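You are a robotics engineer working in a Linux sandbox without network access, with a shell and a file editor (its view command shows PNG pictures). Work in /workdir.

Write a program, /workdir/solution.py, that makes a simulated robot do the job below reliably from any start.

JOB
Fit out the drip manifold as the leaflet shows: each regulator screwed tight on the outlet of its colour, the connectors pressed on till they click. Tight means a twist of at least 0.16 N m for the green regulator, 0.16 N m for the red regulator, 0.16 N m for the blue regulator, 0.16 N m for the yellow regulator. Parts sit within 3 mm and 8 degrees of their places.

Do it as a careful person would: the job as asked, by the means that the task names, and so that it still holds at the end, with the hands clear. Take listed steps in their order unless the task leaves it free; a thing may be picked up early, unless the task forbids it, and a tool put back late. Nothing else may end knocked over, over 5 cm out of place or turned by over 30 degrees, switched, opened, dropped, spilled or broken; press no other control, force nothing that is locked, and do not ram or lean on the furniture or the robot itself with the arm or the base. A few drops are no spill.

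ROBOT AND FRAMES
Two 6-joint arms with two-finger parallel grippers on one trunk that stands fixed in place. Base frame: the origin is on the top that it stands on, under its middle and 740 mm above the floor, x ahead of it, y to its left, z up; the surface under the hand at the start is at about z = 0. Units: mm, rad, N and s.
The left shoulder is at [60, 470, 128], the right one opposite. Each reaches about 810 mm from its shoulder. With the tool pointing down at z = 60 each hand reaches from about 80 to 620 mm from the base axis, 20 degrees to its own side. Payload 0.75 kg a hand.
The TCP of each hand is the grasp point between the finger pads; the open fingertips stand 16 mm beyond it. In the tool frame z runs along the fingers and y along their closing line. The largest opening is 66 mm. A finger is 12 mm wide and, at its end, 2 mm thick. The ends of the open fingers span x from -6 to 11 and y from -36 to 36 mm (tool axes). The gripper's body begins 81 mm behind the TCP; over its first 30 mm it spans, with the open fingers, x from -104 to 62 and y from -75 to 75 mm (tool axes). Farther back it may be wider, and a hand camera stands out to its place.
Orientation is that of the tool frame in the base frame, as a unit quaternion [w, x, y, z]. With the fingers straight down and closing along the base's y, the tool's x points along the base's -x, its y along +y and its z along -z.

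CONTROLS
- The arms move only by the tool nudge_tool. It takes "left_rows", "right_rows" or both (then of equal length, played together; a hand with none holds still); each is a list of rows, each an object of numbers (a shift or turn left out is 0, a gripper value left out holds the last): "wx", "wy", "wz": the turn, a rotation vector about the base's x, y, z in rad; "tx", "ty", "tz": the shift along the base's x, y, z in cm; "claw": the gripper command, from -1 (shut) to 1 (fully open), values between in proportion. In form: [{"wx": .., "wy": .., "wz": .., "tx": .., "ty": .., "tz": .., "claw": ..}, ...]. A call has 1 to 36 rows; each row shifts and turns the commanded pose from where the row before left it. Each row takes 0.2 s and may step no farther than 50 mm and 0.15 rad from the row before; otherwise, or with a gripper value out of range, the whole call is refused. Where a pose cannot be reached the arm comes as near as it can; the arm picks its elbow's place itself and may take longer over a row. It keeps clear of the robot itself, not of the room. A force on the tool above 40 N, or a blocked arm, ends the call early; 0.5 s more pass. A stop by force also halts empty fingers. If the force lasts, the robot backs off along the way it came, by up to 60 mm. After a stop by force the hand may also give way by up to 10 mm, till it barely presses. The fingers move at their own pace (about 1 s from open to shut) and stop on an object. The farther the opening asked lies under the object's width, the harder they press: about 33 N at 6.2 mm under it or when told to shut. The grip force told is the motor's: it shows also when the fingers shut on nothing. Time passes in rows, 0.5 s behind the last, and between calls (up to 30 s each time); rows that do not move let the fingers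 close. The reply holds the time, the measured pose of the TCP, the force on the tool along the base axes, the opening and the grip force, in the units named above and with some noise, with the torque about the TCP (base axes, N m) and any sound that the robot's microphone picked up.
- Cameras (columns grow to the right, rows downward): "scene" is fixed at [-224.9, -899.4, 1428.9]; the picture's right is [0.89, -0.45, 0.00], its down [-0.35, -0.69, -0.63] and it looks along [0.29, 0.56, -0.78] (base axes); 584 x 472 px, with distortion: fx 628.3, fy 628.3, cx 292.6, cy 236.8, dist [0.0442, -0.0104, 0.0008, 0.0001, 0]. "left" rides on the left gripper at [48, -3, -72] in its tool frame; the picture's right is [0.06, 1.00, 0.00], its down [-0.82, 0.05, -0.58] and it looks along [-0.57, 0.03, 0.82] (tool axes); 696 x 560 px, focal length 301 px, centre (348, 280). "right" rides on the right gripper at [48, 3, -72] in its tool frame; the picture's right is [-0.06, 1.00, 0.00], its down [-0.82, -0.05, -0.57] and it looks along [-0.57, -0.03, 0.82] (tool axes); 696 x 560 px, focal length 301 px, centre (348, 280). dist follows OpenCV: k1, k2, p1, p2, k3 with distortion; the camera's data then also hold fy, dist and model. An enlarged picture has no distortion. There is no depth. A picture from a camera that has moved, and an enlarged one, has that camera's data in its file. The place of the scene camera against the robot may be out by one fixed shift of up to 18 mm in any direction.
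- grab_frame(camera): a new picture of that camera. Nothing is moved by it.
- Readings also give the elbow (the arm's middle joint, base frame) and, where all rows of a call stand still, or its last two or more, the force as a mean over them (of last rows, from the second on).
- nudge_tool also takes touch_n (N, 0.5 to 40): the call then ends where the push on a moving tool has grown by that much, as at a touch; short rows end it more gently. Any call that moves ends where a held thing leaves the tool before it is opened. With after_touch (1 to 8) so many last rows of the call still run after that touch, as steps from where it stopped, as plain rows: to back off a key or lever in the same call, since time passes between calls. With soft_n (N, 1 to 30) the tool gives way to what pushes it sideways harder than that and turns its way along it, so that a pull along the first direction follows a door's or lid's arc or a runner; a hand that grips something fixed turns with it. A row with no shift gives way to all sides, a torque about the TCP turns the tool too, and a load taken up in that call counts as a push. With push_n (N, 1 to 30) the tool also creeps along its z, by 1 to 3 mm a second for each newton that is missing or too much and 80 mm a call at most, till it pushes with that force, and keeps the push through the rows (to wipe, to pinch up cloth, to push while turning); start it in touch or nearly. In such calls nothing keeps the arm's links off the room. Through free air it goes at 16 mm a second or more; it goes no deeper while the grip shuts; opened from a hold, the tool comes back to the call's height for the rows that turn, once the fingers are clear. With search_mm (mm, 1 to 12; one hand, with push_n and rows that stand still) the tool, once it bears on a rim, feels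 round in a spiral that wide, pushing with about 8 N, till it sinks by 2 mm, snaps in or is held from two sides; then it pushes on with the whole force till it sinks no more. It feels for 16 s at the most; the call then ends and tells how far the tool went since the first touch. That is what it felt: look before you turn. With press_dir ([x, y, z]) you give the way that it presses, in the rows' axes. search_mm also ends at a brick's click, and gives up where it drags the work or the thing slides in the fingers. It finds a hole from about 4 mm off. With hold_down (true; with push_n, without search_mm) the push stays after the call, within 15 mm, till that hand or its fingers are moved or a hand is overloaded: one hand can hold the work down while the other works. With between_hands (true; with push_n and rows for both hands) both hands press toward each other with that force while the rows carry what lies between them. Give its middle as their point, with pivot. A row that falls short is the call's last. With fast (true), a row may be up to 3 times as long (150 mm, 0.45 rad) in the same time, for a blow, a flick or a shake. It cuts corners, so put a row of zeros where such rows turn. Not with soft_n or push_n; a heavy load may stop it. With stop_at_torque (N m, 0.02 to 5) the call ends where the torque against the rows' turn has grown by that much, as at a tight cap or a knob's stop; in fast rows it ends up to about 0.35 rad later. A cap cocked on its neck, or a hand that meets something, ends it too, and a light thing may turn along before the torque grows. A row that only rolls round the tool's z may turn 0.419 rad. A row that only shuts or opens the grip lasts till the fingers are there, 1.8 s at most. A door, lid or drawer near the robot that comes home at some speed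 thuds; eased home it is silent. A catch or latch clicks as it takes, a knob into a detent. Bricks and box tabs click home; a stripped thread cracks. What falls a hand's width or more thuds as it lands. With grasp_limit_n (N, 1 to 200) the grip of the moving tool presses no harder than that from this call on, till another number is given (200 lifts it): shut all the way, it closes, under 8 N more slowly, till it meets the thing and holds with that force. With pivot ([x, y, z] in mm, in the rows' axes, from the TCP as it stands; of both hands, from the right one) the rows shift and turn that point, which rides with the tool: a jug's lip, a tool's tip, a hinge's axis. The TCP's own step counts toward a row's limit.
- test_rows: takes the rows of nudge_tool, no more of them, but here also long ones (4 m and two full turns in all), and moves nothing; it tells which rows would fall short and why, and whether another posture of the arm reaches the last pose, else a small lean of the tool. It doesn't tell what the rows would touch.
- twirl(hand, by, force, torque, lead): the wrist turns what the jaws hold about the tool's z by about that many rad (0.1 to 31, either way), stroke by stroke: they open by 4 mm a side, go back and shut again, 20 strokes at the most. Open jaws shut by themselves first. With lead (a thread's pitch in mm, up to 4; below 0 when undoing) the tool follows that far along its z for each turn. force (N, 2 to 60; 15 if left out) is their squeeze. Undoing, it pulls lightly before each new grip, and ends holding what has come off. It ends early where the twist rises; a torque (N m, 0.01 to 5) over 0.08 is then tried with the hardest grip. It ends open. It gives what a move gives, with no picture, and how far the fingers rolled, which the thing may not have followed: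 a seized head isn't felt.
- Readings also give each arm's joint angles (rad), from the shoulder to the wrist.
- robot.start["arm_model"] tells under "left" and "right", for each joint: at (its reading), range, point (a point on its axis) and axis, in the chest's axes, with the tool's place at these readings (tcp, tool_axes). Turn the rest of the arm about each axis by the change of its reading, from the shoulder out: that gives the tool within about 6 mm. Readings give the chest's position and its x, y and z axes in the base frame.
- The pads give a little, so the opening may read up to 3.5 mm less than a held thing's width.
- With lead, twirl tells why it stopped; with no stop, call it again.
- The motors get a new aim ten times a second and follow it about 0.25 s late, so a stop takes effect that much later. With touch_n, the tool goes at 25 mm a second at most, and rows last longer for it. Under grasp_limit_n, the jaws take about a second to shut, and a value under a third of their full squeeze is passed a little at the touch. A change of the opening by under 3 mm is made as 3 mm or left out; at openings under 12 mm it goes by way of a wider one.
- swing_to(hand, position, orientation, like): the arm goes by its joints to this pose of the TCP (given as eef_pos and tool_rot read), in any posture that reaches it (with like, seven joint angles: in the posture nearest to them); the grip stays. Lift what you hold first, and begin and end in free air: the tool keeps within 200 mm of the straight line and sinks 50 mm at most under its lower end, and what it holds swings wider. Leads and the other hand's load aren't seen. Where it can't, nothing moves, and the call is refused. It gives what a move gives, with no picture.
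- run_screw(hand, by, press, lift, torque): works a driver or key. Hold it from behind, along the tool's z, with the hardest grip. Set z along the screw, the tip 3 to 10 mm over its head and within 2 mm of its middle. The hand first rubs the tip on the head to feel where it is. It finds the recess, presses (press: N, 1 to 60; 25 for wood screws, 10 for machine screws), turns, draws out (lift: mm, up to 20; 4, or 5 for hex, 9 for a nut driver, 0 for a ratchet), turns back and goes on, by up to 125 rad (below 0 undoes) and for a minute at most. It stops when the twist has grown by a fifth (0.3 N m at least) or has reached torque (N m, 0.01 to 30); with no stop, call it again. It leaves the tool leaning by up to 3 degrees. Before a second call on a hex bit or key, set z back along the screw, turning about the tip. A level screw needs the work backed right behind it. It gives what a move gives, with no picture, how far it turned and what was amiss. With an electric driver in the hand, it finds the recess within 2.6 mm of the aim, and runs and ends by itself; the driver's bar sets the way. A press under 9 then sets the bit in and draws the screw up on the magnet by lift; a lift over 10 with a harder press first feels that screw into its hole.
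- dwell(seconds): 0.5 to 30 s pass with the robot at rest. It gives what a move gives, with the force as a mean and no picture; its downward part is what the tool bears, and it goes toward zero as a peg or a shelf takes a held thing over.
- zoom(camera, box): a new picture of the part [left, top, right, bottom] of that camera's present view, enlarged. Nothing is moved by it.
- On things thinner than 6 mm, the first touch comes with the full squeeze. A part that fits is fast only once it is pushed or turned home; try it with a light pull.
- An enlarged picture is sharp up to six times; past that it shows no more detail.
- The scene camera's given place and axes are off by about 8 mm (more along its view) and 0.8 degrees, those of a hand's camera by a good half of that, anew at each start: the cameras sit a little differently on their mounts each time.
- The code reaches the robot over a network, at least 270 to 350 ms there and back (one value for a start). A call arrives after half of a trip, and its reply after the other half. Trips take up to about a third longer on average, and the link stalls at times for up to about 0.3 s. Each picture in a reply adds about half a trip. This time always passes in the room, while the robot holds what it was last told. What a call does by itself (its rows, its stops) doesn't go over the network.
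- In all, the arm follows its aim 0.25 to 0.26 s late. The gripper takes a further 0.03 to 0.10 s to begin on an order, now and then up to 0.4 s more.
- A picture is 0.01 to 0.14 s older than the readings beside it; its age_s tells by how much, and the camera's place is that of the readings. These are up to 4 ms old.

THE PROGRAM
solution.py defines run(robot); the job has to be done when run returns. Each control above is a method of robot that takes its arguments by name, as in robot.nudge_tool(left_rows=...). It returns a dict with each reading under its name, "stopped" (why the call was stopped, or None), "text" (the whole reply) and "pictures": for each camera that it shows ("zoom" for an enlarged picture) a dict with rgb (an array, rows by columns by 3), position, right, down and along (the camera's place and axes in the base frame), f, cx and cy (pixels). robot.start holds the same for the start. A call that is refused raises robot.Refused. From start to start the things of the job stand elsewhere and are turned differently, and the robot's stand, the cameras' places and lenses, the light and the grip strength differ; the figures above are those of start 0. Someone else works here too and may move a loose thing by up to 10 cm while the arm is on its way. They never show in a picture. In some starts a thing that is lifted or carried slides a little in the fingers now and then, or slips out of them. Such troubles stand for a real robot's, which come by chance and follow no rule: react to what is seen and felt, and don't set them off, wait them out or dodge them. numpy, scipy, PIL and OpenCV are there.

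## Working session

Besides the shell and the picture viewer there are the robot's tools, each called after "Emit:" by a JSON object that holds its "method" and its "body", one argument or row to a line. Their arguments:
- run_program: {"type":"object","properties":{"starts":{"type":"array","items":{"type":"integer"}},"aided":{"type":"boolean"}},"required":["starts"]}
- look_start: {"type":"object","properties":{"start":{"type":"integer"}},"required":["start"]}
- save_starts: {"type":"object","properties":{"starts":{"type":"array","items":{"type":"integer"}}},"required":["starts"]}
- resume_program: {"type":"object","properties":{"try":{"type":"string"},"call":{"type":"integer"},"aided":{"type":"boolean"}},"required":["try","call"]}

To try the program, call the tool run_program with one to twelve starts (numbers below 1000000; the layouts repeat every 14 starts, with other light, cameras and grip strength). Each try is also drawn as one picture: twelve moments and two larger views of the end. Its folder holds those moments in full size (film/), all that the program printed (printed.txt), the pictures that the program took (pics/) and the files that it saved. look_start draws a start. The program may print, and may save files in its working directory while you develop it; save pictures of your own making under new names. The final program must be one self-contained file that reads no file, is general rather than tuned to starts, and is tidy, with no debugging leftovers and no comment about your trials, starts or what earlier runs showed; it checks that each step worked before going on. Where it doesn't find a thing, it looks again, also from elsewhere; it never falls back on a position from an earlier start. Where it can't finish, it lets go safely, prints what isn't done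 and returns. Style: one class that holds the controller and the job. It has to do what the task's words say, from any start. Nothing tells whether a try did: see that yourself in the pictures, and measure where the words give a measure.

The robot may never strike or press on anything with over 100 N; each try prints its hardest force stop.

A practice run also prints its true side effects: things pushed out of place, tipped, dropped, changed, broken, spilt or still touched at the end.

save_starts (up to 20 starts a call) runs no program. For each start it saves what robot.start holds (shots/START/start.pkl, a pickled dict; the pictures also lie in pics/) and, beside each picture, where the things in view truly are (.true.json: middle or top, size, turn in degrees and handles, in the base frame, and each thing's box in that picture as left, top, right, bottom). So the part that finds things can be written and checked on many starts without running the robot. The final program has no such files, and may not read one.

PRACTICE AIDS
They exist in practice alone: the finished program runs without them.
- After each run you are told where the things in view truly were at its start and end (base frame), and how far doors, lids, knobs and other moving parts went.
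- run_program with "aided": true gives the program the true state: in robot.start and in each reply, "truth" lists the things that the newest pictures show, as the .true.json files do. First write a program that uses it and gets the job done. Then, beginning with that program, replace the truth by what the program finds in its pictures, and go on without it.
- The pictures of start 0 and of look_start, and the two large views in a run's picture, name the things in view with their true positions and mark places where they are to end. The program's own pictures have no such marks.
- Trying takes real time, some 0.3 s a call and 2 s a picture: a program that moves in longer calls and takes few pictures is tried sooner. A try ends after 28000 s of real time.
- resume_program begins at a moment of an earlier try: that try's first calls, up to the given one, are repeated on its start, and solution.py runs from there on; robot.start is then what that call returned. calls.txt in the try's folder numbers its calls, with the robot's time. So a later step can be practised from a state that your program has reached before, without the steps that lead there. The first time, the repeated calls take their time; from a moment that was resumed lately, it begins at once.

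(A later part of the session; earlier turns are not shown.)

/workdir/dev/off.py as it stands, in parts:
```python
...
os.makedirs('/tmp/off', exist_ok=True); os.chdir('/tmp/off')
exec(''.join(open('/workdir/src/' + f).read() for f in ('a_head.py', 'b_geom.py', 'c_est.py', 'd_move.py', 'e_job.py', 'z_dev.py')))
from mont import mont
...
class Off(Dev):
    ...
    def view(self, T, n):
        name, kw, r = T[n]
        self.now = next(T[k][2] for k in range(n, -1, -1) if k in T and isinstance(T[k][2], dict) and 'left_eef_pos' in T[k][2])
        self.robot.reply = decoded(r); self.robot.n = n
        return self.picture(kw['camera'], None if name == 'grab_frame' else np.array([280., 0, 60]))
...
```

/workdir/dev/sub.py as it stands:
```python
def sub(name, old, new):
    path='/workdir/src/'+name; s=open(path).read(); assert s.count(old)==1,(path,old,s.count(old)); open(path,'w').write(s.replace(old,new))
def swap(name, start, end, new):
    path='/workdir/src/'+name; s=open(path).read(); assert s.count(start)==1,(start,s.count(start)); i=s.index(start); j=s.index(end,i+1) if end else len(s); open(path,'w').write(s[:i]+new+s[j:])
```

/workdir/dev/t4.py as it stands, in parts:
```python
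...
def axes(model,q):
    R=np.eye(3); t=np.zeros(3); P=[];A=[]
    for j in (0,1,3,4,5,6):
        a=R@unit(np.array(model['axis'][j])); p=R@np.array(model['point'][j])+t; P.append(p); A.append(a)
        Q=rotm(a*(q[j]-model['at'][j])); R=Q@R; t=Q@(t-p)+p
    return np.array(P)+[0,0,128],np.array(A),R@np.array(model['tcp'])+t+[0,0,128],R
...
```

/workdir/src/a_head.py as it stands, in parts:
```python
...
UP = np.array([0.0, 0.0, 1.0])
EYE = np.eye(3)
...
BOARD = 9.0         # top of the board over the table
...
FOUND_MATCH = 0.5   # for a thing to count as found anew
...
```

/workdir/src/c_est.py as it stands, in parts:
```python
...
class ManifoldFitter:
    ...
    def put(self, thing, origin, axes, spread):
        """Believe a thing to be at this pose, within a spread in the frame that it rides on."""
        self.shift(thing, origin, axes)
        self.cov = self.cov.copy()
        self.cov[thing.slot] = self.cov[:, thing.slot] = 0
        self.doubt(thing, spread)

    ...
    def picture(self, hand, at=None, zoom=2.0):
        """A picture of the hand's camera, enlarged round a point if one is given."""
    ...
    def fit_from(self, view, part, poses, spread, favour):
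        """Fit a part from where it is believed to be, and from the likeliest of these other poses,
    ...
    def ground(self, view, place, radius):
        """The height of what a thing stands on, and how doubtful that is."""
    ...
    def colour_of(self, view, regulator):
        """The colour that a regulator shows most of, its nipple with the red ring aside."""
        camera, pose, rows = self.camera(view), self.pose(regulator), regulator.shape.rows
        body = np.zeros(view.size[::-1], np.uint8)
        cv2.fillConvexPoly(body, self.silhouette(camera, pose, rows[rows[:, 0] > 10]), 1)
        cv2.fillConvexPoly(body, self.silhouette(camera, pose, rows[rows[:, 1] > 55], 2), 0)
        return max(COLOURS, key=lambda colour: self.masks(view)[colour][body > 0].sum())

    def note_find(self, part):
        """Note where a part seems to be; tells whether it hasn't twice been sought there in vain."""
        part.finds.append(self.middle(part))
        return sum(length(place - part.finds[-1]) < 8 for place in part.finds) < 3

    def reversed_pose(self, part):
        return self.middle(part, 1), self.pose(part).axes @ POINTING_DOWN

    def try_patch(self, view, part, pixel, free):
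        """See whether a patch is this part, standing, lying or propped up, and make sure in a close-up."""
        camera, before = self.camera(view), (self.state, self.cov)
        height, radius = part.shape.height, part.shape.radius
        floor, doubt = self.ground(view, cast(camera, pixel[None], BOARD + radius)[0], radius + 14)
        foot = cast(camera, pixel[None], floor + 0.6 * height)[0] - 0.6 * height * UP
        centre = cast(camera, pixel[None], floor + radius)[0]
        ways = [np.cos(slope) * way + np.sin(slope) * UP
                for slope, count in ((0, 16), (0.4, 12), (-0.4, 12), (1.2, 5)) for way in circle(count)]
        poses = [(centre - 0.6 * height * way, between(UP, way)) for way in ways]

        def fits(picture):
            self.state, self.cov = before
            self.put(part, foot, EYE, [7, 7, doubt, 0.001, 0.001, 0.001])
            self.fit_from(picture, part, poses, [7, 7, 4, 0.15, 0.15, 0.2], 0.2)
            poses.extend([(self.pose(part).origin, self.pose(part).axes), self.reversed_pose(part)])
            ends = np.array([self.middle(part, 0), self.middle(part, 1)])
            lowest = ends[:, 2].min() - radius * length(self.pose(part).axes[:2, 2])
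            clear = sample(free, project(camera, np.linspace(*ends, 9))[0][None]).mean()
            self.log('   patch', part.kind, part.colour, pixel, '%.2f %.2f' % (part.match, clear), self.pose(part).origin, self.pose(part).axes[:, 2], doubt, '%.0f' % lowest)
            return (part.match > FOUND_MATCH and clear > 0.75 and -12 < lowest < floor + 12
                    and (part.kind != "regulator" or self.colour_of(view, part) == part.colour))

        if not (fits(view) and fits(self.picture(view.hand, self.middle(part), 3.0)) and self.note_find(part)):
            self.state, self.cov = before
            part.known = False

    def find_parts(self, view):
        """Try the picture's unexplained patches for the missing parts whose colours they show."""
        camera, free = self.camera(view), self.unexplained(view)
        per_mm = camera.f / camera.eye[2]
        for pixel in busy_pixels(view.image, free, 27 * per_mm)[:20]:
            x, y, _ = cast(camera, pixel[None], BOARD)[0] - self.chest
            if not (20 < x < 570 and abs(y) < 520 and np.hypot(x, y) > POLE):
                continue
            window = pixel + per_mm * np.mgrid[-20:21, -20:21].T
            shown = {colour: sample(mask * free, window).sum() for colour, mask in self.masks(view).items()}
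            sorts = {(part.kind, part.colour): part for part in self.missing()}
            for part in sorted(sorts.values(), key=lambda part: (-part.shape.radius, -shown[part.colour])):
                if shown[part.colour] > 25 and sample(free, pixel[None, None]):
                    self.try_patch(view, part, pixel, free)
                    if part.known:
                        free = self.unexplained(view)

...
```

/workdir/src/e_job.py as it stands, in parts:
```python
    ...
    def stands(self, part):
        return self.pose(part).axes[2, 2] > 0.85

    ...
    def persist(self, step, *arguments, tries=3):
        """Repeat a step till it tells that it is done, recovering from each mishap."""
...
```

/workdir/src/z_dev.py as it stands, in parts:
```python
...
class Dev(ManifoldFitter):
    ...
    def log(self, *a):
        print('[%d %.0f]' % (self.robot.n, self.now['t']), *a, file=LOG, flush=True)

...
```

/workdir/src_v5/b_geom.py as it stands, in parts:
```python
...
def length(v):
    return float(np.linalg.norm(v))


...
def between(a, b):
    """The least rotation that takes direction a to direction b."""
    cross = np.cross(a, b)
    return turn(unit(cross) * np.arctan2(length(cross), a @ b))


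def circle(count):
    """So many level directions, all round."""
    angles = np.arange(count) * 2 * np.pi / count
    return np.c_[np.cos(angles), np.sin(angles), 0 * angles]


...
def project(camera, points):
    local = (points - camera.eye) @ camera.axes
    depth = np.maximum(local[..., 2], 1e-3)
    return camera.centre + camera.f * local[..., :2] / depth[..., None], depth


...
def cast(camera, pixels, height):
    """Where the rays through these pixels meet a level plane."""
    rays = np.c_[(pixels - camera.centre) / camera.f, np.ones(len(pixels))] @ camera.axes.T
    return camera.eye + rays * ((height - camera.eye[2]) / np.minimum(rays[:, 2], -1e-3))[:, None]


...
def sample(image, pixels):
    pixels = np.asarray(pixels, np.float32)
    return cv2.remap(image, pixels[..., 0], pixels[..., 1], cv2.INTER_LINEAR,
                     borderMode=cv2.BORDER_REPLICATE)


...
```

```bash
cd /workdir; sed -i "s#open('/workdir/src/' + f)#open('/workdir/%s/' % os.environ.get('SRC', 'src') + f)#" dev/off.py; SRC=src_v5 timeout 560 python3 dev/t18.py 24 25 26 27 28 2>&1 | cut -c1-400; diff <(sed -n '/def try_patch/,/def find_parts/p' src_v5/c_est.py) <(sed -n '/def try_patch/,/def find_parts/p' src/c_est.py); dev/lg.sh 014_start24 20 53 | head -120
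```

```text
24 cpu 25.4 [('strainer', 'white', array([0., 0., 0.]), array([0., 0., 1.])), ('strainer', 'white', array([351.05, 220.14,   9.  ]), array([ 0., -0.,  1.])), ('strainer', 'white', array([211.79, 220.31,   9.  ]), array([0., 0., 1.])), ('strainer', 'white', array([ 596.76, -238.68,    8.73]), array([-1.  , -0.01,  0.  ])), ('collar', 'red', array([0., 0., 0.]), array([0., 0., 1.])), ('collar', 'red
25 cpu 17.2 [('collar', 'red', array([ 419.91, -219.03,    9.01]), array([-0., -0.,  1.])), ('collar', 'red', array([ 349.85, -217.42,    9.  ]), array([-0., -0.,  1.])), ('collar', 'red', array([ 279.88, -215.88,    9.  ]), array([ 0., -0.,  1.])), ('collar', 'red', array([ 210.3 , -214.62,    8.99]), array([ 0., -0.,  1.])), ('connector', 'dark', array([ 348.43, -282.62,    9.01]), array([0., 0.
26 cpu 10.3 [('strainer', 'white', array([209.84, 225.02,   9.01]), array([ 0., -0.,  1.])), ('strainer', 'white', array([279.45, 224.94,   9.01]), array([-0.,  0.,  1.])), ('strainer', 'white', array([349.23, 225.  ,   8.98]), array([0., 0., 1.])), ('strainer', 'white', array([418.95, 224.95,   9.02]), array([0., 0., 1.])), ('collar', 'red', array([ 418.76, -259.85,    9.  ]), array([-0., -0.,  1
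27 cpu 22.8 [('collar', 'red', array([0., 0., 0.]), array([0., 0., 1.]))]
28 cpu 24.2 [('collar', 'red', array([ 425.78, -211.82,    8.99]), array([ 0., -0.,  1.])), ('collar', 'red', array([ 358.91, -211.64,    9.01]), array([0., 0., 1.])), ('collar', 'red', array([ 288.98, -211.57,    9.04]), array([-0., -0.,  1.])), ('collar', 'red', array([ 219.07, -211.48,    9.  ]), array([0., 0., 1.])), ('connector', 'dark', array([0., 0., 0.]), array([1., 0., 0.])), ('connector'
2c2
<         """See whether a patch is this part, standing or lying, and make sure in an enlarged picture."""
---
>         """See whether a patch is this part, standing, lying or propped up, and make sure in a close-up."""
8c8,10
<         lying = [(centre - 0.6 * height * way, between(UP, way)) for way in circle(16)]
---
>         ways = [np.cos(slope) * way + np.sin(slope) * UP
>                 for slope, count in ((0, 16), (0.4, 12), (-0.4, 12), (1.2, 5)) for way in circle(count)]
>         poses = [(centre - 0.6 * height * way, between(UP, way)) for way in ways]
13,16c15,21
<             self.fit_from(picture, part, lying, [7, 7, 1 + doubt, 0.015, 0.015, 0.2], 0.2)
<             axis = project(camera, np.linspace(self.middle(part, 0), self.middle(part, 1), 9))[0]
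<             self.log('   patch', part.kind, part.colour, pixel, '%.2f %.2f' % (part.match, sample(free, axis[None]).mean()), self.pose(part).origin, self.pose(part).axes[:, 2], doubt)
<             return (part.match > FOUND_MATCH and sample(free, axis[None]).mean() > 0.75
---
>             self.fit_from(picture, part, poses, [7, 7, 4, 0.15, 0.15, 0.2], 0.2)
>             poses.extend([(self.pose(part).origin, self.pose(part).axes), self.reversed_pose(part)])
>             ends = np.array([self.middle(part, 0), self.middle(part, 1)])
>             lowest = ends[:, 2].min() - radius * length(self.pose(part).axes[:2, 2])
>             clear = sample(free, project(camera, np.linspace(*ends, 9))[0][None]).mean()
>             self.log('   patch', part.kind, part.colour, pixel, '%.2f %.2f' % (part.match, clear), self.pose(part).origin, self.pose(part).axes[:, 2], doubt, '%.0f' % lowest)
>             return (part.match > FOUND_MATCH and clear > 0.75 and -12 < lowest < floor + 12
19c24
<         if not (fits(view) and fits(self.picture(view.hand, self.middle(part), 3.0))):
---
>         if not (fits(view) and fits(self.picture(view.hand, self.middle(part), 3.0)) and self.note_find(part)):
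[21 30] glide r [1.9 135. -20.5] -> [0.1 5. 0.9] [0.34 0.88 -0.07] F [-1.8, -4.4, -2.3] 
[23 33] glide r [-44.9 -95. 90.9] -> [-3.9 -4.5 -2.2] [0.23 -0.11 0.46] F [2.1, 4.8, 2.5] 
[25 35] glide r [156.1 15.5 -22.2] -> [3.4 3.6 2.5] [-0.34 -0.34 -0.23] F [-3.1, -4.4, -3.4] 
[27 39] glide r [-26.6 -66.4 2.5] -> [-1.5 -5.2 1.5] [0.3 -1.46 -0.21] F [3.0, 3.6, 1.9] 
[29 42] glide r [118.5 24.8 -38.5] -> [3.3 4. -2.1] [1.15 0.46 -0.23] F [-4.8, -3.7, -4.4] 
[30 42] fit left man0.89 man0.88 man0.91 man0.90 fin0.98
[30 42] fit left man0.90 man0.90 man0.93 man0.92 fin0.99
[30 42] fit right man0.83 man0.77 man0.93 man0.85 fin0.94
[30 42] fit right man0.88 man0.95 man0.93 man0.89 fin0.98
[31 45] glide r [-169.83 -66.48 -10.62] -> [-3.68 -2.7 0.35] [0.47 0.34 0.26] F [2.5, 2.9, 1.8] 
[32 45] fit right man0.99 man0.89 man0.88 fin0.99
[32 45] try connector dark 0.87 [429.14 -340.09 8.98]
[32 45] patch connector dark [281. 305.] 0.87 1.00 [429.14 -340.09 8.98] [-0. 0. 1.] 0.1
[33 45] try connector dark 0.83 [428.51 -339.94 8.99]
[33 45] patch connector dark [281. 305.] 0.83 1.00 [428.51 -339.94 8.99] [0. 0. 1.] 0.1
[33 45] try connector dark 0.88 [356.66 -338.38 8.98]
[33 45] patch connector dark [266. 262.] 0.88 1.00 [356.66 -338.38 8.98] [-0. 0. 1.] 0.1
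[34 45] try connector dark 0.80 [356.36 -338.21 8.99]
[34 45] patch connector dark [266. 262.] 0.80 1.00 [356.36 -338.21 8.99] [-0. -0. 1.] 0.1
[34 45] try collar red 0.81 [218.3 -270.05 8.99]
[34 45] patch collar red [318. 112.] 0.81 1.00 [218.3 -270.05 8.99] [-0. -0. 1.] 0.1
[35 45] try collar red 0.95 [218.3 -269.98 8.99]
[35 45] patch collar red [318. 112.] 0.95 1.00 [218.3 -269.98 8.99] [0. -0. 1.] 0.1
[35 45] try connector dark 0.75 [285.89 -335.87 8.99]
[35 45] patch connector dark [248. 197.] 0.75 1.00 [285.89 -335.87 8.99] [-0. 0. 1.] 0.1
[36 45] try connector dark 0.81 [285.56 -335.64 9.01]
[36 45] patch connector dark [248. 197.] 0.81 1.00 [285.56 -335.64 9.01] [-0. -0. 1.] 0.1
[36 45] try connector dark 0.69 [216.39 -333.86 8.99]
[36 45] patch connector dark [231. 124.] 0.69 1.00 [216.39 -333.86 8.99] [-0. 0. 1.] 0.1
[37 45] try connector dark 0.73 [216.47 -333.82 9.01]
[37 45] patch connector dark [231. 124.] 0.73 1.00 [216.47 -333.82 9.01] [0. -0. 1.] 0.1
[37 45] try collar red 0.91 [287.74 -269.24 8.99]
[37 45] patch collar red [329. 192.] 0.91 1.00 [287.74 -269.24 8.99] [0. -0. 1.] 0.1
[38 45] try collar red 0.92 [287.63 -269.29 9.]
[38 45] patch collar red [329. 192.] 0.92 1.00 [287.63 -269.29 9.] [-0. -0. 1.] 0.1
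[38 45] try collar red 0.73 [357.97 -269.21 8.99]
[38 45] patch collar red [336. 252.] 0.73 1.00 [357.97 -269.21 8.99] [0. -0. 1.] 0.1
[39 45] try collar red 0.92 [357.62 -269.17 8.99]
[39 45] patch collar red [336. 252.] 0.92 1.00 [357.62 -269.17 8.99] [-0. -0. 1.] 0.1
[39 45] try collar red 0.62 [427.56 -268.7 8.99]
[39 45] patch collar red [341. 299.] 0.62 1.00 [427.56 -268.7 8.99] [0. -0. 1.] 0.1
[40 45] try collar red 0.40 [424.91 -260.66 9.]
[40 45] try collar red 0.32 [413.4 -260.15 21.4]
[40 45] try collar red 0.61 [428.13 -268.83 20.46]
[40 45] try collar red 0.29 [413.97 -257.31 21.4]
[40 45] try collar red 0.20 [427.72 -263. 21.4]
[40 45] patch collar red [341. 299.] 0.40 1.00 [424.91 -260.66 9.] [0. 0. 1.] 0.1
[40 45] try regulator red 0.10 [397.31 -257.2 9.]
[40 45] try regulator red 0.20 [378.07 -243.82 27.25]
[40 45] try regulator red 0.20 [378.07 -275.28 27.25]
[40 45] try regulator red 0.12 [445.11 -230.49 27.25]
[40 45] try regulator red 0.26 [431.77 -297.52 27.25]
[40 45] patch regulator red [341. 299.] 0.00 1.00 [397.31 -257.2 9.] [0. 0. 1.] 0.1
[41 54] glide r [108.08 -51.11 -10.1] -> [6.83 2.51 0.83] [-0.24 0.18 0.09] F [-2.5, -1.1, -2.2] 
[42 54] fit right col0.93 col0.89 con0.64 con0.69 con0.68 fin0.99
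[42 54] try collar red 0.94 [427.78 -268.09 8.99]
[42 54] patch collar red [404. 213.] 0.94 1.00 [427.78 -268.09 8.99] [0. 0. 1.] 0.1
[43 54] try collar red 0.38 [426.81 -259.85 9.]
[43 54] try collar red 0.26 [417.03 -260.03 21.4]
[43 54] try collar red 0.26 [417.6 -262.88 21.4]
[43 54] try collar red 0.18 [417.6 -257.19 21.4]
[43 54] try collar red 0.28 [431.91 -260.03 21.4]
[43 54] patch collar red [404. 213.] 0.38 1.00 [426.81 -259.85 9.] [0. 0. 1.] 0.1
[43 54] try regulator red 0.29 [410.98 -261.07 9.]
[43 54] try regulator red 0.23 [421.72 -301.34 27.25]
[43 54] try regulator red 0.05 [462.82 -260.24 27.25]
[43 54] try regulator red 0.21 [421.72 -219.14 27.25]
[43 54] try regulator red 0.16 [392.66 -289.31 27.25]
[43 54] patch regulator red [404. 213.] 0.00 1.00 [410.98 -261.07 9.] [0. 0. 1.] 0.1
[43 54] try strainer white 0.39 [543.62 -257.73 -0.]
[43 54] try strainer white 0.54 [598.5 -247.86 8.66]
[43 54] try strainer white 0.57 [562.39 -247.13 8.71]
[43 54] try strainer white 0.21 [540.13 -270.89 8.]
[43 54] try strainer white 0.38 [571.64 -249.83 8.]
[43 54] patch strainer white [431. 300.] 0.39 1.00 [543.62 -257.73 -0.] [0. 0. 1.] 0.1
[43 54] try strainer white 0.19 [514.95 -372.61 9.]
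[43 54] try strainer white 0.37 [543.57 -376.96 17.]
[43 54] try strainer white 0.32 [504.93 -376.96 17.]
[43 54] try strainer white 0.29 [524.25 -396.28 17.]
[43 54] try strainer white 0.22 [524.25 -357.64 17.]
[43 54] patch strainer white [332. 314.] 0.00 1.00 [514.95 -372.61 9.] [0. 0. 1.] 3.0
[44 60] glide r [-113.43 -87.5 0.18] -> [-5.65 -2.25 -3.19] [-0.72 0.25 -0.3] F [3.4, 1.4, 1.6] 
[45 61] glide l [30.7 -123.39 6.25] -> [0.97 -2.91 0.88] [-0.13 -0.06 0.34] F [-2.6, 2.2, -2.0] 
[46 61] fit left man0.95 man0.96 fin1.00
[46 61] try regulator blue 0.79 [377.29 289.91 9.4]
[46 61] patch regulator blue [384. 297.] 0.79 1.00 [377.29 289.91 9.4] [-0. -0. 1.] 3.0
[46 61] try regulator yellow 0.77 [295.85 292.31 9.]
[46 61] patch regulator yellow [394. 202.] 0.77 1.00 [295.85 292.31 9.] [0. 0. 1.] 0.1
[47 61] try regulator yellow 0.75 [295.46 291.84 9.02]
[47 61] patch regulator yellow [394. 202.] 0.75 1.00 [295.46 291.84 9.02] [0. 0. 1.] 0.1
[47 61] try regulator green 0.77 [357.21 292.44 9.52]
[47 61] patch regulator green [393. 242.] 0.77 1.00 [357.21 292.44 9.52] [0. -0. 1.] 3.0
[48 61] try regulator green 0.83 [357.11 292.41 9.76]
[48 61] patch regulator green [393. 242.] 0.83 1.00 [357.11 292.41 9.76] [0. -0. 1.] 3.0
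[48 61] try collar red 0.33 [214.12 306.01 9.]
[48 61] try collar red 0.47 [203.97 300.02 19.41]
[48 61] try collar red 0.43 [229.23 286.21 21.78]
[48 61] try collar red 0.31 [213.88 297.52 21.4]
[48 61] try collar red 0.42 [216.72 311.84 21.4]
[48 61] patch collar red [420. 94.] 0.33 1.00 [214.12 306.01 9.] [0. 0. 1.] 3.0
[48 61] try regulator red 0.71 [216.72 293.48 9.]
[48 61] patch regulator red [420. 94.] 0.71 1.00 [216.72 293.48 9.] [-0. -0. 1.] 0.1
[49 61] try regulator red 0.77 [216.72 293.38 9.01]
[49 61] patch regulator red [420. 94.] 0.77 1.00 [216.72 293.38 9.01] [0. 0. 1.] 0.1
[49 61] try strainer white 0.91 [215.39 218.61 8.99]
[49 61] patch strainer white [311. 78.] 0.91 1.00 [215.39 218.61 8.99] [-0. 0. 1.] 0.1
[50 61] try strainer white 0.84 [215.37 218.74 9.]
[50 61] patch strainer white [311. 78.] 0.84 1.00 [215.37 218.74 9.] [0. 0. 1.] 0.1
[50 61] try strainer white 0.51 [424.01 219.96 8.99]
[50 61] try strainer white 0.52 [447.06 215.92 17.44]
[50 61] try strainer white 0.61 [446.85 217.02 17.45]
[50 61] try strainer white 0.53 [416.42 220.67 17.71]
[50 61] try strainer white 0.54 [416.99 221.51 17.7]
[50 61] patch strainer white [315. 295.] 0.61 1.00 [446.85 217.02 17.45] [-0.99 0.12 0.01] 0.1
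[51 61] try strainer white 0.16 [409.06 225.65 9.]
[51 61] try strainer white 0.36 [437.36 224.71 17.]
[51 61] try strainer white 0.31 [398.72 224.71 17.]
[51 61] try strainer white 0.27 [435.89 217.31 17.]
[51 61] try strainer white 0.24 [400.19 232.1 17.]
[51 61] patch strainer white [315. 295.] 0.00 1.00 [409.06 225.65 9.] [0. 0. 1.] 0.1
```

```bash
cd /workdir; PYTHONPATH=dev python3 - <<'E'
from sub import *
swap('c_est.py', "    def try_patch(", "    def find_parts(", '''    def try_patch(self, view, part, pixel, free):
        """See whether a patch is this part, standing, lying or propped up, and make sure in a close-up."""
        camera, before = self.camera(view), (self.state, self.cov)
        height, radius = part.shape.height, part.shape.radius
        floor, doubt = self.ground(view, cast(camera, pixel[None], BOARD + radius)[0], radius + 14)
        centre = cast(camera, pixel[None], floor + radius)[0]
        ways = [np.cos(slope) * way + np.sin(slope) * UP
                for slope, count in ((0, 16), (0.4, 12), (-0.4, 12), (1.2, 5)) for way in circle(count)]
        poses = [(centre - 0.6 * height * way, between(UP, way)) for way in ways]

        def fits(picture, pixel):
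            self.state, self.cov = before
            foot = cast(camera, pixel[None], floor + 0.6 * height)[0] - 0.6 * height * UP
            self.put(part, foot, EYE, [7, 7, doubt, 0.001, 0.001, 0.001])
            self.fit_from(picture, part, poses, [7, 7, 4, 0.15, 0.15, 0.2], 0.2)
            pose, ends = self.pose(part), np.array([self.middle(part, 0), self.middle(part, 1)])
            poses.extend([(pose.origin, pose.axes)] + [self.reversed_pose(part)] * (not self.stands(part)))
            lowest = ends[:, 2].min() - radius * length(pose.axes[:2, 2])
            clear = sample(free, project(camera, np.linspace(*ends, 9))[0][None]).mean()
            self.log('   patch', part.kind, part.colour, pixel, '%.2f %.2f' % (part.match, clear), self.pose(part).origin, self.pose(part).axes[:, 2], doubt, '%.0f' % lowest)
            return (part.match > FOUND_MATCH and clear > 0.75 and -12 < lowest < floor + 12
                    and (part.kind != "regulator" or self.colour_of(view, part) == part.colour))

        found = fits(view, pixel)
        if found:
            middle = self.middle(part, 0.6)
            found = fits(self.picture(view.hand, middle, 3.0), project(camera, middle)[0])
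        if not (found and self.note_find(part)):
            self.state, self.cov = before
            part.known = False

''')
E
cat > src/survey.py <<'E'


def run(robot):
    f = Dev(robot); t = time.process_time()
    f.persist(f.survey)
    M = f.pose(f.manifold)
    for p in f.parts:
        P = f.pose(p); o = (P.origin - M.origin) @ M.axes + [280, 0, 9]
        f.log('FOUND', p.kind, p.colour, p.known, o, P.axes[:, 2])
        row = {'strainer': 245, 'regulator': 320, 'collar': -240, 'connector': -305}[p.kind]
        if not p.known or P.axes[2, 2] < 0.995 or abs(o[1] - row) > 6 or abs((o[0] - 195) % 70 - 35) > 6 or abs(o[2] - 9) > 2.5:
            print('ODD', p.kind, p.colour, p.known, o, P.axes[:, 2])
    print('cpu %.0f t %.0f' % (time.process_time() - t, f.now['t']))
E
dev/build.sh survey.py
```

```text
1879 /workdir/solution.py
```

Emit:
{"method": "run_program", "body": {
  "starts": [15,17,18,19,21,22,24,25]
}}

```text
start 15: the program ran to its end; ended at 53 s after 44 calls; force stops 0; side effects: none; picture: runs/015_start15/film.png
truly, at the start (base frame, mm): gauze strainer middle [230.0, 265.0, 25.0], turned -90.0 degrees; sealing collar middle [230.0, -220.0, 15.0], turned -90.0 degrees; gauze strainer middle [300.0, 265.0, 25.0], turned -90.0 degrees; sealing collar middle [300.0, -220.0, 15.0], turned -90.0 degrees; gauze strainer middle [370.0, 265.0, 25.0], turned -90.0 degrees; sealing collar middle [370.0, -220.0, 15.0], turned -90.0 degrees; gauze strainer middle [440.0, 265.0, 25.0], turned -90.0 degrees; sealing collar middle [440.0, -220.0, 15.0], turned -90.0 degrees; green regulator middle [370.0, 340.0, 44.0], turned -90.0 degrees; red regulator middle [230.0, 340.0, 44.0], turned -90.0 degrees; blue regulator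 middle [440.0, 340.0, 44.0], turned -90.0 degrees; yellow regulator middle [300.0, 340.0, 44.0], turned -90.0 degrees; hose connector middle [230.0, -285.0, 38.0], turned -90.0 degrees; hose connector middle [300.0, -285.0, 38.0], turned -90.0 degrees; hose connector middle [370.0, -285.0, 38.0], turned -90.0 degrees; hose connector middle [440.0, -285.0, 38.0], turned -90.0 degrees
truly, at the end (base frame, mm): gauze strainer middle [230.0, 265.0, 25.0], turned -90.0 degrees; sealing collar middle [230.0, -220.0, 15.0], turned -90.0 degrees; gauze strainer middle [300.0, 265.0, 25.0], turned -90.0 degrees; sealing collar middle [300.0, -220.0, 15.0], turned -90.0 degrees; gauze strainer middle [370.0, 265.0, 25.0], turned -90.0 degrees; sealing collar middle [370.0, -220.0, 15.0], turned -90.0 degrees; gauze strainer middle [440.0, 265.0, 25.0], turned -90.0 degrees; sealing collar middle [440.0, -220.0, 15.0], turned -90.0 degrees; green regulator middle [370.0, 340.0, 44.0], turned -90.0 degrees; red regulator middle [230.0, 340.0, 44.0], turned -90.0 degrees; blue regulator middle [440.0, 340.0, 44.0], turned -90.0 degrees; yellow regulator middle [300.0, 340.0, 44.0], turned -90.0 degrees; hose connector middle [230.0, -285.0, 38.0], turned -90.0 degrees; hose connector middle [300.0, -285.0, 38.0], turned -90.0 degrees; hose connector middle [370.0, -285.0, 38.0], turned -90.0 degrees; hose connector middle [440.0, -285.0, 38.0], turned -90.0 degrees
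ODD connector dark True [ 382.6  -308.06   11.27] [-0.41  0.09  0.91]
cpu 15 t 52

start 17: the program ran to its end; ended at 56 s after 44 calls; force stops 0; side effects: none; picture: runs/015_start17/film.png
truly, at the start (base frame, mm): gauze strainer middle [230.0, 265.0, 25.0], turned -90.0 degrees; sealing collar middle [230.0, -220.0, 15.0], turned -90.0 degrees; gauze strainer middle [300.0, 265.0, 25.0], turned -90.0 degrees; sealing collar middle [300.0, -220.0, 15.0], turned -90.0 degrees; gauze strainer middle [370.0, 265.0, 25.0], turned -90.0 degrees; sealing collar middle [370.0, -220.0, 15.0], turned -90.0 degrees; gauze strainer middle [440.0, 265.0, 25.0], turned -90.0 degrees; sealing collar middle [440.0, -220.0, 15.0], turned -90.0 degrees; green regulator middle [370.0, 340.0, 44.0], turned -90.0 degrees; red regulator middle [230.0, 340.0, 44.0], turned -90.0 degrees; blue regulator middle [440.0, 340.0, 44.0], turned -90.0 degrees; yellow regulator middle [300.0, 340.0, 44.0], turned -90.0 degrees; hose connector middle [230.0, -285.0, 38.0], turned -90.0 degrees; hose connector middle [300.0, -285.0, 38.0], turned -90.0 degrees; hose connector middle [370.0, -285.0, 38.0], turned -90.0 degrees; hose connector middle [440.0, -285.0, 38.0], turned -90.0 degrees
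truly, at the end (base frame, mm): gauze strainer middle [230.0, 265.0, 25.0], turned -90.0 degrees; sealing collar middle [230.0, -220.0, 15.0], turned -90.0 degrees; gauze strainer middle [300.0, 265.0, 25.0], turned -90.0 degrees; sealing collar middle [300.0, -220.0, 15.0], turned -90.0 degrees; gauze strainer middle [370.0, 265.0, 25.0], turned -90.0 degrees; sealing collar middle [370.0, -220.0, 15.0], turned -90.0 degrees; gauze strainer middle [440.0, 265.0, 25.0], turned -90.0 degrees; sealing collar middle [440.0, -220.0, 15.0], turned -90.0 degrees; green regulator middle [370.0, 340.0, 44.0], turned -90.0 degrees; red regulator middle [230.0, 340.0, 44.0], turned -90.0 degrees; blue regulator middle [440.0, 340.0, 44.0], turned -90.0 degrees; yellow regulator middle [300.0, 340.0, 44.0], turned -90.0 degrees; hose connector middle [230.0, -285.0, 38.0], turned -90.0 degrees; hose connector middle [300.0, -285.0, 38.0], turned -90.0 degrees; hose connector middle [370.0, -285.0, 38.0], turned -90.0 degrees; hose connector middle [440.0, -285.0, 38.0], turned -90.0 degrees
ODD collar red True [ 434.35 -240.66   18.28] [ 0.86  0.12 -0.5 ]
ODD collar red True [ 230.45 -239.41   15.04] [-0.13 -0.16  0.98]
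ODD connector dark True [ 382.38 -307.91   11.94] [-0.4   0.1   0.91]
cpu 17 t 55

start 18: the program ran to its end; ended at 72 s after 56 calls; force stops 0; side effects: none; picture: runs/015_start18/film.png
truly, at the start (base frame, mm): gauze strainer middle [230.0, 215.0, 25.0], turned -90.0 degrees; sealing collar middle [230.0, -270.0, 15.0], turned -90.0 degrees; gauze strainer middle [300.0, 215.0, 25.0], turned -90.0 degrees; sealing collar middle [300.0, -270.0, 15.0], turned -90.0 degrees; gauze strainer middle [370.0, 215.0, 25.0], turned -90.0 degrees; sealing collar middle [370.0, -270.0, 15.0], turned -90.0 degrees; gauze strainer middle [440.0, 215.0, 25.0], turned -90.0 degrees; sealing collar middle [440.0, -270.0, 15.0], turned -90.0 degrees; green regulator middle [370.0, 290.0, 44.0], turned -90.0 degrees; red regulator middle [230.0, 290.0, 44.0], turned -90.0 degrees; blue regulator middle [440.0, 290.0, 44.0], turned -90.0 degrees; yellow regulator middle [300.0, 290.0, 44.0], turned -90.0 degrees; hose connector middle [230.0, -335.0, 38.0], turned -90.0 degrees; hose connector middle [300.0, -335.0, 38.0], turned -90.0 degrees; hose connector middle [370.0, -335.0, 38.0], turned -90.0 degrees; hose connector middle [440.0, -335.0, 38.0], turned -90.0 degrees
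truly, at the end (base frame, mm): gauze strainer middle [230.0, 215.0, 25.0], turned -90.0 degrees; sealing collar middle [230.0, -270.0, 15.0], turned -90.0 degrees; gauze strainer middle [300.0, 215.0, 25.0], turned -90.0 degrees; sealing collar middle [300.0, -270.0, 15.0], turned -90.0 degrees; gauze strainer middle [370.0, 215.0, 25.0], turned -90.0 degrees; sealing collar middle [370.0, -270.0, 15.0], turned -90.0 degrees; gauze strainer middle [440.0, 215.0, 25.0], turned -90.0 degrees; sealing collar middle [440.0, -270.0, 15.0], turned -90.0 degrees; green regulator middle [370.0, 290.0, 44.0], turned -90.0 degrees; red regulator middle [230.0, 290.0, 44.0], turned -90.0 degrees; blue regulator middle [440.0, 290.0, 44.0], turned -90.0 degrees; yellow regulator middle [300.0, 290.0, 44.0], turned -90.0 degrees; hose connector middle [230.0, -335.0, 38.0], turned -90.0 degrees; hose connector middle [300.0, -335.0, 38.0], turned -90.0 degrees; hose connector middle [370.0, -335.0, 38.0], turned -90.0 degrees; hose connector middle [440.0, -335.0, 38.0], turned -90.0 degrees
ODD strainer white True [302.27 244.13  32.65] [-0.36  0.13  0.92]
ODD collar red True [ 446.38 -240.51   12.26] [-0.98  0.12  0.19]
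cpu 16 t 72

start 19: the program ran to its end; ended at 65 s after 47 calls; force stops 0; side effects: none; picture: runs/015_start19/film.png
truly, at the start (base frame, mm): gauze strainer middle [230.0, 265.0, 25.0], turned -90.0 degrees; sealing collar middle [230.0, -220.0, 15.0], turned -90.0 degrees; gauze strainer middle [300.0, 265.0, 25.0], turned -90.0 degrees; sealing collar middle [300.0, -220.0, 15.0], turned -90.0 degrees; gauze strainer middle [370.0, 265.0, 25.0], turned -90.0 degrees; sealing collar middle [370.0, -220.0, 15.0], turned -90.0 degrees; gauze strainer middle [440.0, 265.0, 25.0], turned -90.0 degrees; sealing collar middle [440.0, -220.0, 15.0], turned -90.0 degrees; green regulator middle [370.0, 340.0, 44.0], turned -90.0 degrees; red regulator middle [230.0, 340.0, 44.0], turned -90.0 degrees; blue regulator middle [440.0, 340.0, 44.0], turned -90.0 degrees; yellow regulator middle [300.0, 340.0, 44.0], turned -90.0 degrees; hose connector middle [230.0, -285.0, 38.0], turned -90.0 degrees; hose connector middle [300.0, -285.0, 38.0], turned -90.0 degrees; hose connector middle [370.0, -285.0, 38.0], turned -90.0 degrees; hose connector middle [440.0, -285.0, 38.0], turned -90.0 degrees
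truly, at the end (base frame, mm): gauze strainer middle [230.0, 265.0, 25.0], turned -90.0 degrees; sealing collar middle [230.0, -220.0, 15.0], turned -90.0 degrees; gauze strainer middle [300.0, 265.0, 25.0], turned -90.0 degrees; sealing collar middle [300.0, -220.0, 15.0], turned -90.0 degrees; gauze strainer middle [370.0, 265.0, 25.0], turned -90.0 degrees; sealing collar middle [370.0, -220.0, 15.0], turned -90.0 degrees; gauze strainer middle [440.0, 265.0, 25.0], turned -90.0 degrees; sealing collar middle [440.0, -220.0, 15.0], turned -90.0 degrees; green regulator middle [370.0, 340.0, 44.0], turned -90.0 degrees; red regulator middle [230.0, 340.0, 44.0], turned -90.0 degrees; blue regulator middle [440.0, 340.0, 44.0], turned -90.0 degrees; yellow regulator middle [300.0, 340.0, 44.0], turned -90.0 degrees; hose connector middle [230.0, -285.0, 38.0], turned -90.0 degrees; hose connector middle [300.0, -285.0, 38.0], turned -90.0 degrees; hose connector middle [370.0, -285.0, 38.0], turned -90.0 degrees; hose connector middle [440.0, -285.0, 38.0], turned -90.0 degrees
ODD connector dark True [ 387.66 -308.56    0.19] [-0.26  0.07  0.96]
cpu 22 t 64

start 21: the program ran to its end; ended at 71 s after 57 calls; force stops 0; side effects: none; picture: runs/015_start21/film.png
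truly, at the start (base frame, mm): gauze strainer middle [230.0, 215.0, 25.0], turned -90.0 degrees; sealing collar middle [230.0, -270.0, 15.0], turned -90.0 degrees; gauze strainer middle [300.0, 215.0, 25.0], turned -90.0 degrees; sealing collar middle [300.0, -270.0, 15.0], turned -90.0 degrees; gauze strainer middle [370.0, 215.0, 25.0], turned -90.0 degrees; sealing collar middle [370.0, -270.0, 15.0], turned -90.0 degrees; gauze strainer middle [440.0, 215.0, 25.0], turned -90.0 degrees; sealing collar middle [440.0, -270.0, 15.0], turned -90.0 degrees; green regulator middle [370.0, 290.0, 44.0], turned -90.0 degrees; red regulator middle [230.0, 290.0, 44.0], turned -90.0 degrees; blue regulator middle [440.0, 290.0, 44.0], turned -90.0 degrees; yellow regulator middle [300.0, 290.0, 44.0], turned -90.0 degrees; hose connector middle [230.0, -335.0, 38.0], turned -90.0 degrees; hose connector middle [300.0, -335.0, 38.0], turned -90.0 degrees; hose connector middle [370.0, -335.0, 38.0], turned -90.0 degrees; hose connector middle [440.0, -335.0, 38.0], turned -90.0 degrees
truly, at the end (base frame, mm): gauze strainer middle [230.0, 215.0, 25.0], turned -90.0 degrees; sealing collar middle [230.0, -270.0, 15.0], turned -90.0 degrees; gauze strainer middle [300.0, 215.0, 25.0], turned -90.0 degrees; sealing collar middle [300.0, -270.0, 15.0], turned -90.0 degrees; gauze strainer middle [370.0, 215.0, 25.0], turned -90.0 degrees; sealing collar middle [370.0, -270.0, 15.0], turned -90.0 degrees; gauze strainer middle [440.0, 215.0, 25.0], turned -90.0 degrees; sealing collar middle [440.0, -270.0, 15.0], turned -90.0 degrees; green regulator middle [370.0, 290.0, 44.0], turned -90.0 degrees; red regulator middle [230.0, 290.0, 44.0], turned -90.0 degrees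; blue regulator middle [440.0, 290.0, 44.0], turned -90.0 degrees; yellow regulator middle [300.0, 290.0, 44.0], turned -90.0 degrees; hose connector middle [230.0, -335.0, 38.0], turned -90.0 degrees; hose connector middle [300.0, -335.0, 38.0], turned -90.0 degrees; hose connector middle [370.0, -335.0, 38.0], turned -90.0 degrees; hose connector middle [440.0, -335.0, 38.0], turned -90.0 degrees
ODD collar red True [ 436.35 -240.14   19.54] [-0.33 -0.01  0.94]
cpu 19 t 71

start 22: the program ran to its end; ended at 63 s after 44 calls; force stops 0; side effects: none; picture: runs/015_start22/film.png
truly, at the start (base frame, mm): gauze strainer middle [230.0, 215.0, 25.0], turned -90.0 degrees; sealing collar middle [230.0, -270.0, 15.0], turned -90.0 degrees; gauze strainer middle [300.0, 215.0, 25.0], turned -90.0 degrees; sealing collar middle [300.0, -270.0, 15.0], turned -90.0 degrees; gauze strainer middle [370.0, 215.0, 25.0], turned -90.0 degrees; sealing collar middle [370.0, -270.0, 15.0], turned -90.0 degrees; gauze strainer middle [440.0, 215.0, 25.0], turned -90.0 degrees; sealing collar middle [440.0, -270.0, 15.0], turned -90.0 degrees; green regulator middle [370.0, 290.0, 44.0], turned -90.0 degrees; red regulator middle [230.0, 290.0, 44.0], turned -90.0 degrees; blue regulator middle [440.0, 290.0, 44.0], turned -90.0 degrees; yellow regulator middle [300.0, 290.0, 44.0], turned -90.0 degrees; hose connector middle [230.0, -335.0, 38.0], turned -90.0 degrees; hose connector middle [300.0, -335.0, 38.0], turned -90.0 degrees; hose connector middle [370.0, -335.0, 38.0], turned -90.0 degrees; hose connector middle [440.0, -335.0, 38.0], turned -90.0 degrees
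truly, at the end (base frame, mm): gauze strainer middle [230.0, 215.0, 25.0], turned -90.0 degrees; sealing collar middle [230.0, -270.0, 15.0], turned -90.0 degrees; gauze strainer middle [300.0, 215.0, 25.0], turned -90.0 degrees; sealing collar middle [300.0, -270.0, 15.0], turned -90.0 degrees; gauze strainer middle [370.0, 215.0, 25.0], turned -90.0 degrees; sealing collar middle [370.0, -270.0, 15.0], turned -90.0 degrees; gauze strainer middle [440.0, 215.0, 25.0], turned -90.0 degrees; sealing collar middle [440.0, -270.0, 15.0], turned -90.0 degrees; green regulator middle [370.0, 290.0, 44.0], turned -90.0 degrees; red regulator middle [230.0, 290.0, 44.0], turned -90.0 degrees; blue regulator middle [440.0, 290.0, 44.0], turned -90.0 degrees; yellow regulator middle [300.0, 290.0, 44.0], turned -90.0 degrees; hose connector middle [230.0, -335.0, 38.0], turned -90.0 degrees; hose connector middle [300.0, -335.0, 38.0], turned -90.0 degrees; hose connector middle [370.0, -335.0, 38.0], turned -90.0 degrees; hose connector middle [440.0, -335.0, 38.0], turned -90.0 degrees
ODD collar red False [ 4.54 29.87  0.  ] [0. 0. 1.]
ODD collar red True [ 440.94 -240.19   10.36] [-0.32  0.03  0.95]
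cpu 25 t 61

start 24: the program ran to its end; ended at 68 s after 51 calls; force stops 0; side effects: none; picture: runs/015_start24/film.png
truly, at the start (base frame, mm): gauze strainer middle [230.0, 215.0, 25.0], turned -90.0 degrees; sealing collar middle [230.0, -270.0, 15.0], turned -90.0 degrees; gauze strainer middle [300.0, 215.0, 25.0], turned -90.0 degrees; sealing collar middle [300.0, -270.0, 15.0], turned -90.0 degrees; gauze strainer middle [370.0, 215.0, 25.0], turned -90.0 degrees; sealing collar middle [370.0, -270.0, 15.0], turned -90.0 degrees; gauze strainer middle [440.0, 215.0, 25.0], turned -90.0 degrees; sealing collar middle [440.0, -270.0, 15.0], turned -90.0 degrees; green regulator middle [370.0, 290.0, 44.0], turned -90.0 degrees; red regulator middle [230.0, 290.0, 44.0], turned -90.0 degrees; yellow regulator middle [300.0, 290.0, 44.0], turned -90.0 degrees; hose connector middle [230.0, -335.0, 38.0], turned -90.0 degrees; hose connector middle [300.0, -335.0, 38.0], turned -90.0 degrees; hose connector middle [370.0, -335.0, 38.0], turned -90.0 degrees; hose connector middle [440.0, -335.0, 38.0], turned -90.0 degrees; drip manifold middle [273.0, -30.0, 50.0], turned -90.0 degrees
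truly, at the end (base frame, mm): gauze strainer middle [230.0, 215.0, 25.0], turned -90.0 degrees; sealing collar middle [230.0, -270.0, 15.0], turned -90.0 degrees; gauze strainer middle [300.0, 215.0, 25.0], turned -90.0 degrees; sealing collar middle [300.0, -270.0, 15.0], turned -90.0 degrees; gauze strainer middle [370.0, 215.0, 25.0], turned -90.0 degrees; sealing collar middle [370.0, -270.0, 15.0], turned -90.0 degrees; gauze strainer middle [440.0, 215.0, 25.0], turned -90.0 degrees; sealing collar middle [440.0, -270.0, 15.0], turned -90.0 degrees; green regulator middle [370.0, 290.0, 44.0], turned -90.0 degrees; red regulator middle [230.0, 290.0, 44.0], turned -90.0 degrees; blue regulator middle [440.0, 290.0, 44.0], turned -90.0 degrees; yellow regulator middle [300.0, 290.0, 44.0], turned -90.0 degrees; hose connector middle [230.0, -335.0, 38.0], turned -90.0 degrees; hose connector middle [300.0, -335.0, 38.0], turned -90.0 degrees; hose connector middle [370.0, -335.0, 38.0], turned -90.0 degrees; hose connector middle [440.0, -335.0, 38.0], turned -90.0 degrees
ODD strainer white True [309.22 240.57  13.65] [-0.35  0.16  0.92]
ODD collar red True [ 445.63 -241.04   13.55] [-0.97  0.14  0.22]
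cpu 18 t 67

start 25: the program ran to its end; ended at 65 s after 50 calls; force stops 0; side effects: none; picture: runs/015_start25/film.png
truly, at the start (base frame, mm): gauze strainer middle [230.0, 265.0, 25.0], turned -90.0 degrees; sealing collar middle [230.0, -220.0, 15.0], turned -90.0 degrees; gauze strainer middle [300.0, 265.0, 25.0], turned -90.0 degrees; sealing collar middle [300.0, -220.0, 15.0], turned -90.0 degrees; gauze strainer middle [370.0, 265.0, 25.0], turned -90.0 degrees; sealing collar middle [370.0, -220.0, 15.0], turned -90.0 degrees; gauze strainer middle [440.0, 265.0, 25.0], turned -90.0 degrees; sealing collar middle [440.0, -220.0, 15.0], turned -90.0 degrees; green regulator middle [370.0, 340.0, 44.0], turned -90.0 degrees; red regulator middle [230.0, 340.0, 44.0], turned -90.0 degrees; blue regulator middle [440.0, 340.0, 44.0], turned -90.0 degrees; yellow regulator middle [300.0, 340.0, 44.0], turned -90.0 degrees; hose connector middle [230.0, -285.0, 38.0], turned -90.0 degrees; hose connector middle [300.0, -285.0, 38.0], turned -90.0 degrees; hose connector middle [370.0, -285.0, 38.0], turned -90.0 degrees; hose connector middle [440.0, -285.0, 38.0], turned -90.0 degrees
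truly, at the end (base frame, mm): gauze strainer middle [230.0, 265.0, 25.0], turned -90.0 degrees; sealing collar middle [230.0, -220.0, 15.0], turned -90.0 degrees; gauze strainer middle [300.0, 265.0, 25.0], turned -90.0 degrees; sealing collar middle [300.0, -220.0, 15.0], turned -90.0 degrees; gauze strainer middle [370.0, 265.0, 25.0], turned -90.0 degrees; sealing collar middle [370.0, -220.0, 15.0], turned -90.0 degrees; gauze strainer middle [440.0, 265.0, 25.0], turned -90.0 degrees; sealing collar middle [440.0, -220.0, 15.0], turned -90.0 degrees; green regulator middle [370.0, 340.0, 44.0], turned -90.0 degrees; red regulator middle [230.0, 340.0, 44.0], turned -90.0 degrees; blue regulator middle [440.0, 340.0, 44.0], turned -90.0 degrees; yellow regulator middle [300.0, 340.0, 44.0], turned -90.0 degrees; hose connector middle [230.0, -285.0, 38.0], turned -90.0 degrees; hose connector middle [300.0, -285.0, 38.0], turned -90.0 degrees; hose connector middle [370.0, -285.0, 38.0], turned -90.0 degrees; hose connector middle [440.0, -285.0, 38.0], turned -90.0 degrees
cpu 15 t 64
```

```bash
cd /workdir; for r in 015_start15 015_start17 015_start18 015_start24; do echo $r; python3 - $r <<'E'
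import sys,re
L=open('/workdir/runs/%s/log.txt'%sys.argv[1]).read().split('\n')
for i,l in enumerate(L):
    if 'patch' in l:
        m=re.findall(r'\[([^\]]*)\]',l); ax=list(map(float,m[3].split())); match=float(l.split(']')[2].split()[0])
        if ax[2]<0.99 and match>0.5 and ('collar' in l or 'strainer' in l or 'connector' in l):
            j=i-1
            while 'try' in L[j]: j-=1
            for k in range(j+1,i+1): print(re.sub(' +',' ',L[k])[:150])
E
done 2>&1 | head -150
```

```text
015_start15
[37 44] try strainer white 0.60 [435.19 256.88 8.99]
[37 44] try strainer white 0.64 [439.28 257.48 4.56]
[37 44] try strainer white 0.56 [431.27 262.71 4.37]
[37 44] try strainer white 0.83 [456.02 256.87 17.86]
[37 44] patch strainer white [347. 301.] 0.83 1.00 [456.02 256.87 17.86] [-0.94 -0.01 0.33] 0.1 10
015_start17
[21 26] try connector dark 0.17 [ 362.34 -288.22 9. ]
[21 26] try connector dark 0.34 [ 362.35 -288.22 8.99]
[21 26] try connector dark 0.38 [ 350.1 -291.14 -7.95]
[21 26] try connector dark 0.37 [ 358.6 -302.85 -7.95]
[21 26] try connector dark 0.53 [ 382.12 -295.38 -2.13]
[21 26] patch connector dark [318.39 266.36] 0.53 1.00 [ 382.12 -295.38 -2.13] [-0.35 0.09 0.93] 0.1 -7
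[25 26] try collar red 0.26 [ 221.09 -224.85 9. ]
[25 26] try collar red 0.54 [ 218.07 -225. 15.5 ]
[25 26] try collar red 0.85 [ 221.78 -224.16 14.76]
[25 26] patch collar red [385.49 110.76] 0.85 1.00 [ 221.78 -224.16 14.76] [-0.13 -0.16 0.98] 0.1 12
[28 26] try collar red 0.24 [ 430.2 -226.1 9. ]
[28 26] try collar red 0.66 [ 434.65 -225.6 -0.94]
[28 26] try collar red 0.37 [ 430.21 -226.1 8.99]
[28 26] try collar red 0.63 [ 424.27 -226.77 18.03]
[28 26] try collar red 0.35 [ 431.06 -218.87 21.4 ]
[28 26] patch collar red [383.4 307.99] 0.63 1.00 [ 424.27 -226.77 18.03] [ 0.87 0.11 -0.48] 0.1 1
015_start18
[40 43] try collar red 0.40 [ 434.55 -271.96 9. ]
[40 43] try collar red 0.67 [ 435.57 -271.82 4.06]
[40 43] try collar red 0.88 [ 438.92 -272.13 14.4 ]
[40 43] patch collar red [340.91 301.85] 0.88 1.00 [ 438.92 -272.13 14.4 ] [-0.98 0.12 0.18] 0.1 2
[54 62] try strainer white 0.14 [294.09 213.55 9. ]
[54 62] try strainer white 0.86 [303.16 209.11 13.07]
[54 62] patch strainer white [295.78 194.53] 0.86 1.00 [303.16 209.11 13.07] [-0.36 0.16 0.92] 0.1 10
015_start24
[34 36] try collar red 0.41 [ 435.45 -275.91 9. ]
[34 36] try collar red 0.37 [ 427.37 -268.6 14.47]
[34 36] try collar red 0.92 [ 440.38 -276.51 13.48]
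[34 36] patch collar red [336.68 296.19] 0.92 1.00 [ 440.38 -276.51 13.48] [-0.97 0.14 0.21] 0.1 1
[36 48] try strainer white 0.41 [ 548.74 -265.28 -0. ]
[36 48] try strainer white 0.63 [ 550.36 -253.2 11.71]
[36 48] try strainer white 0.55 [ 582.24 -253.9 9.23]
[36 48] try strainer white 0.36 [ 564.77 -260.9 -10.01]
[36 48] try strainer white 0.57 [ 564.16 -252.37 -6.92]
[36 48] patch strainer white [429. 305.] 0.63 1.00 [ 550.36 -253.2 11.71] [ 1. -0.03 0.04] 0.1 4
[37 48] try strainer white 0.13 [ 521.71 -376.75 9. ]
[37 48] try strainer white 0.45 [ 535.98 -382.23 12.53]
[37 48] try strainer white 0.38 [ 511.97 -381.2 17. ]
[37 48] try strainer white 0.32 [ 529.12 -387.86 -1.01]
[37 48] try strainer white 0.51 [ 537.18 -385.81 7.37]
[37 48] patch strainer white [334. 319.] 0.51 1.00 [ 537.18 -385.81 7.37] [-0.63 0.3 0.72] 3.0 2
[49 57] try strainer white 0.13 [298.37 211.3 9. ]
[49 57] try strainer white 0.88 [306.99 207.02 13.57]
[49 57] patch strainer white [299.46 192.19] 0.88 1.00 [306.99 207.02 13.57] [-0.35 0.16 0.92] 0.1 10
```

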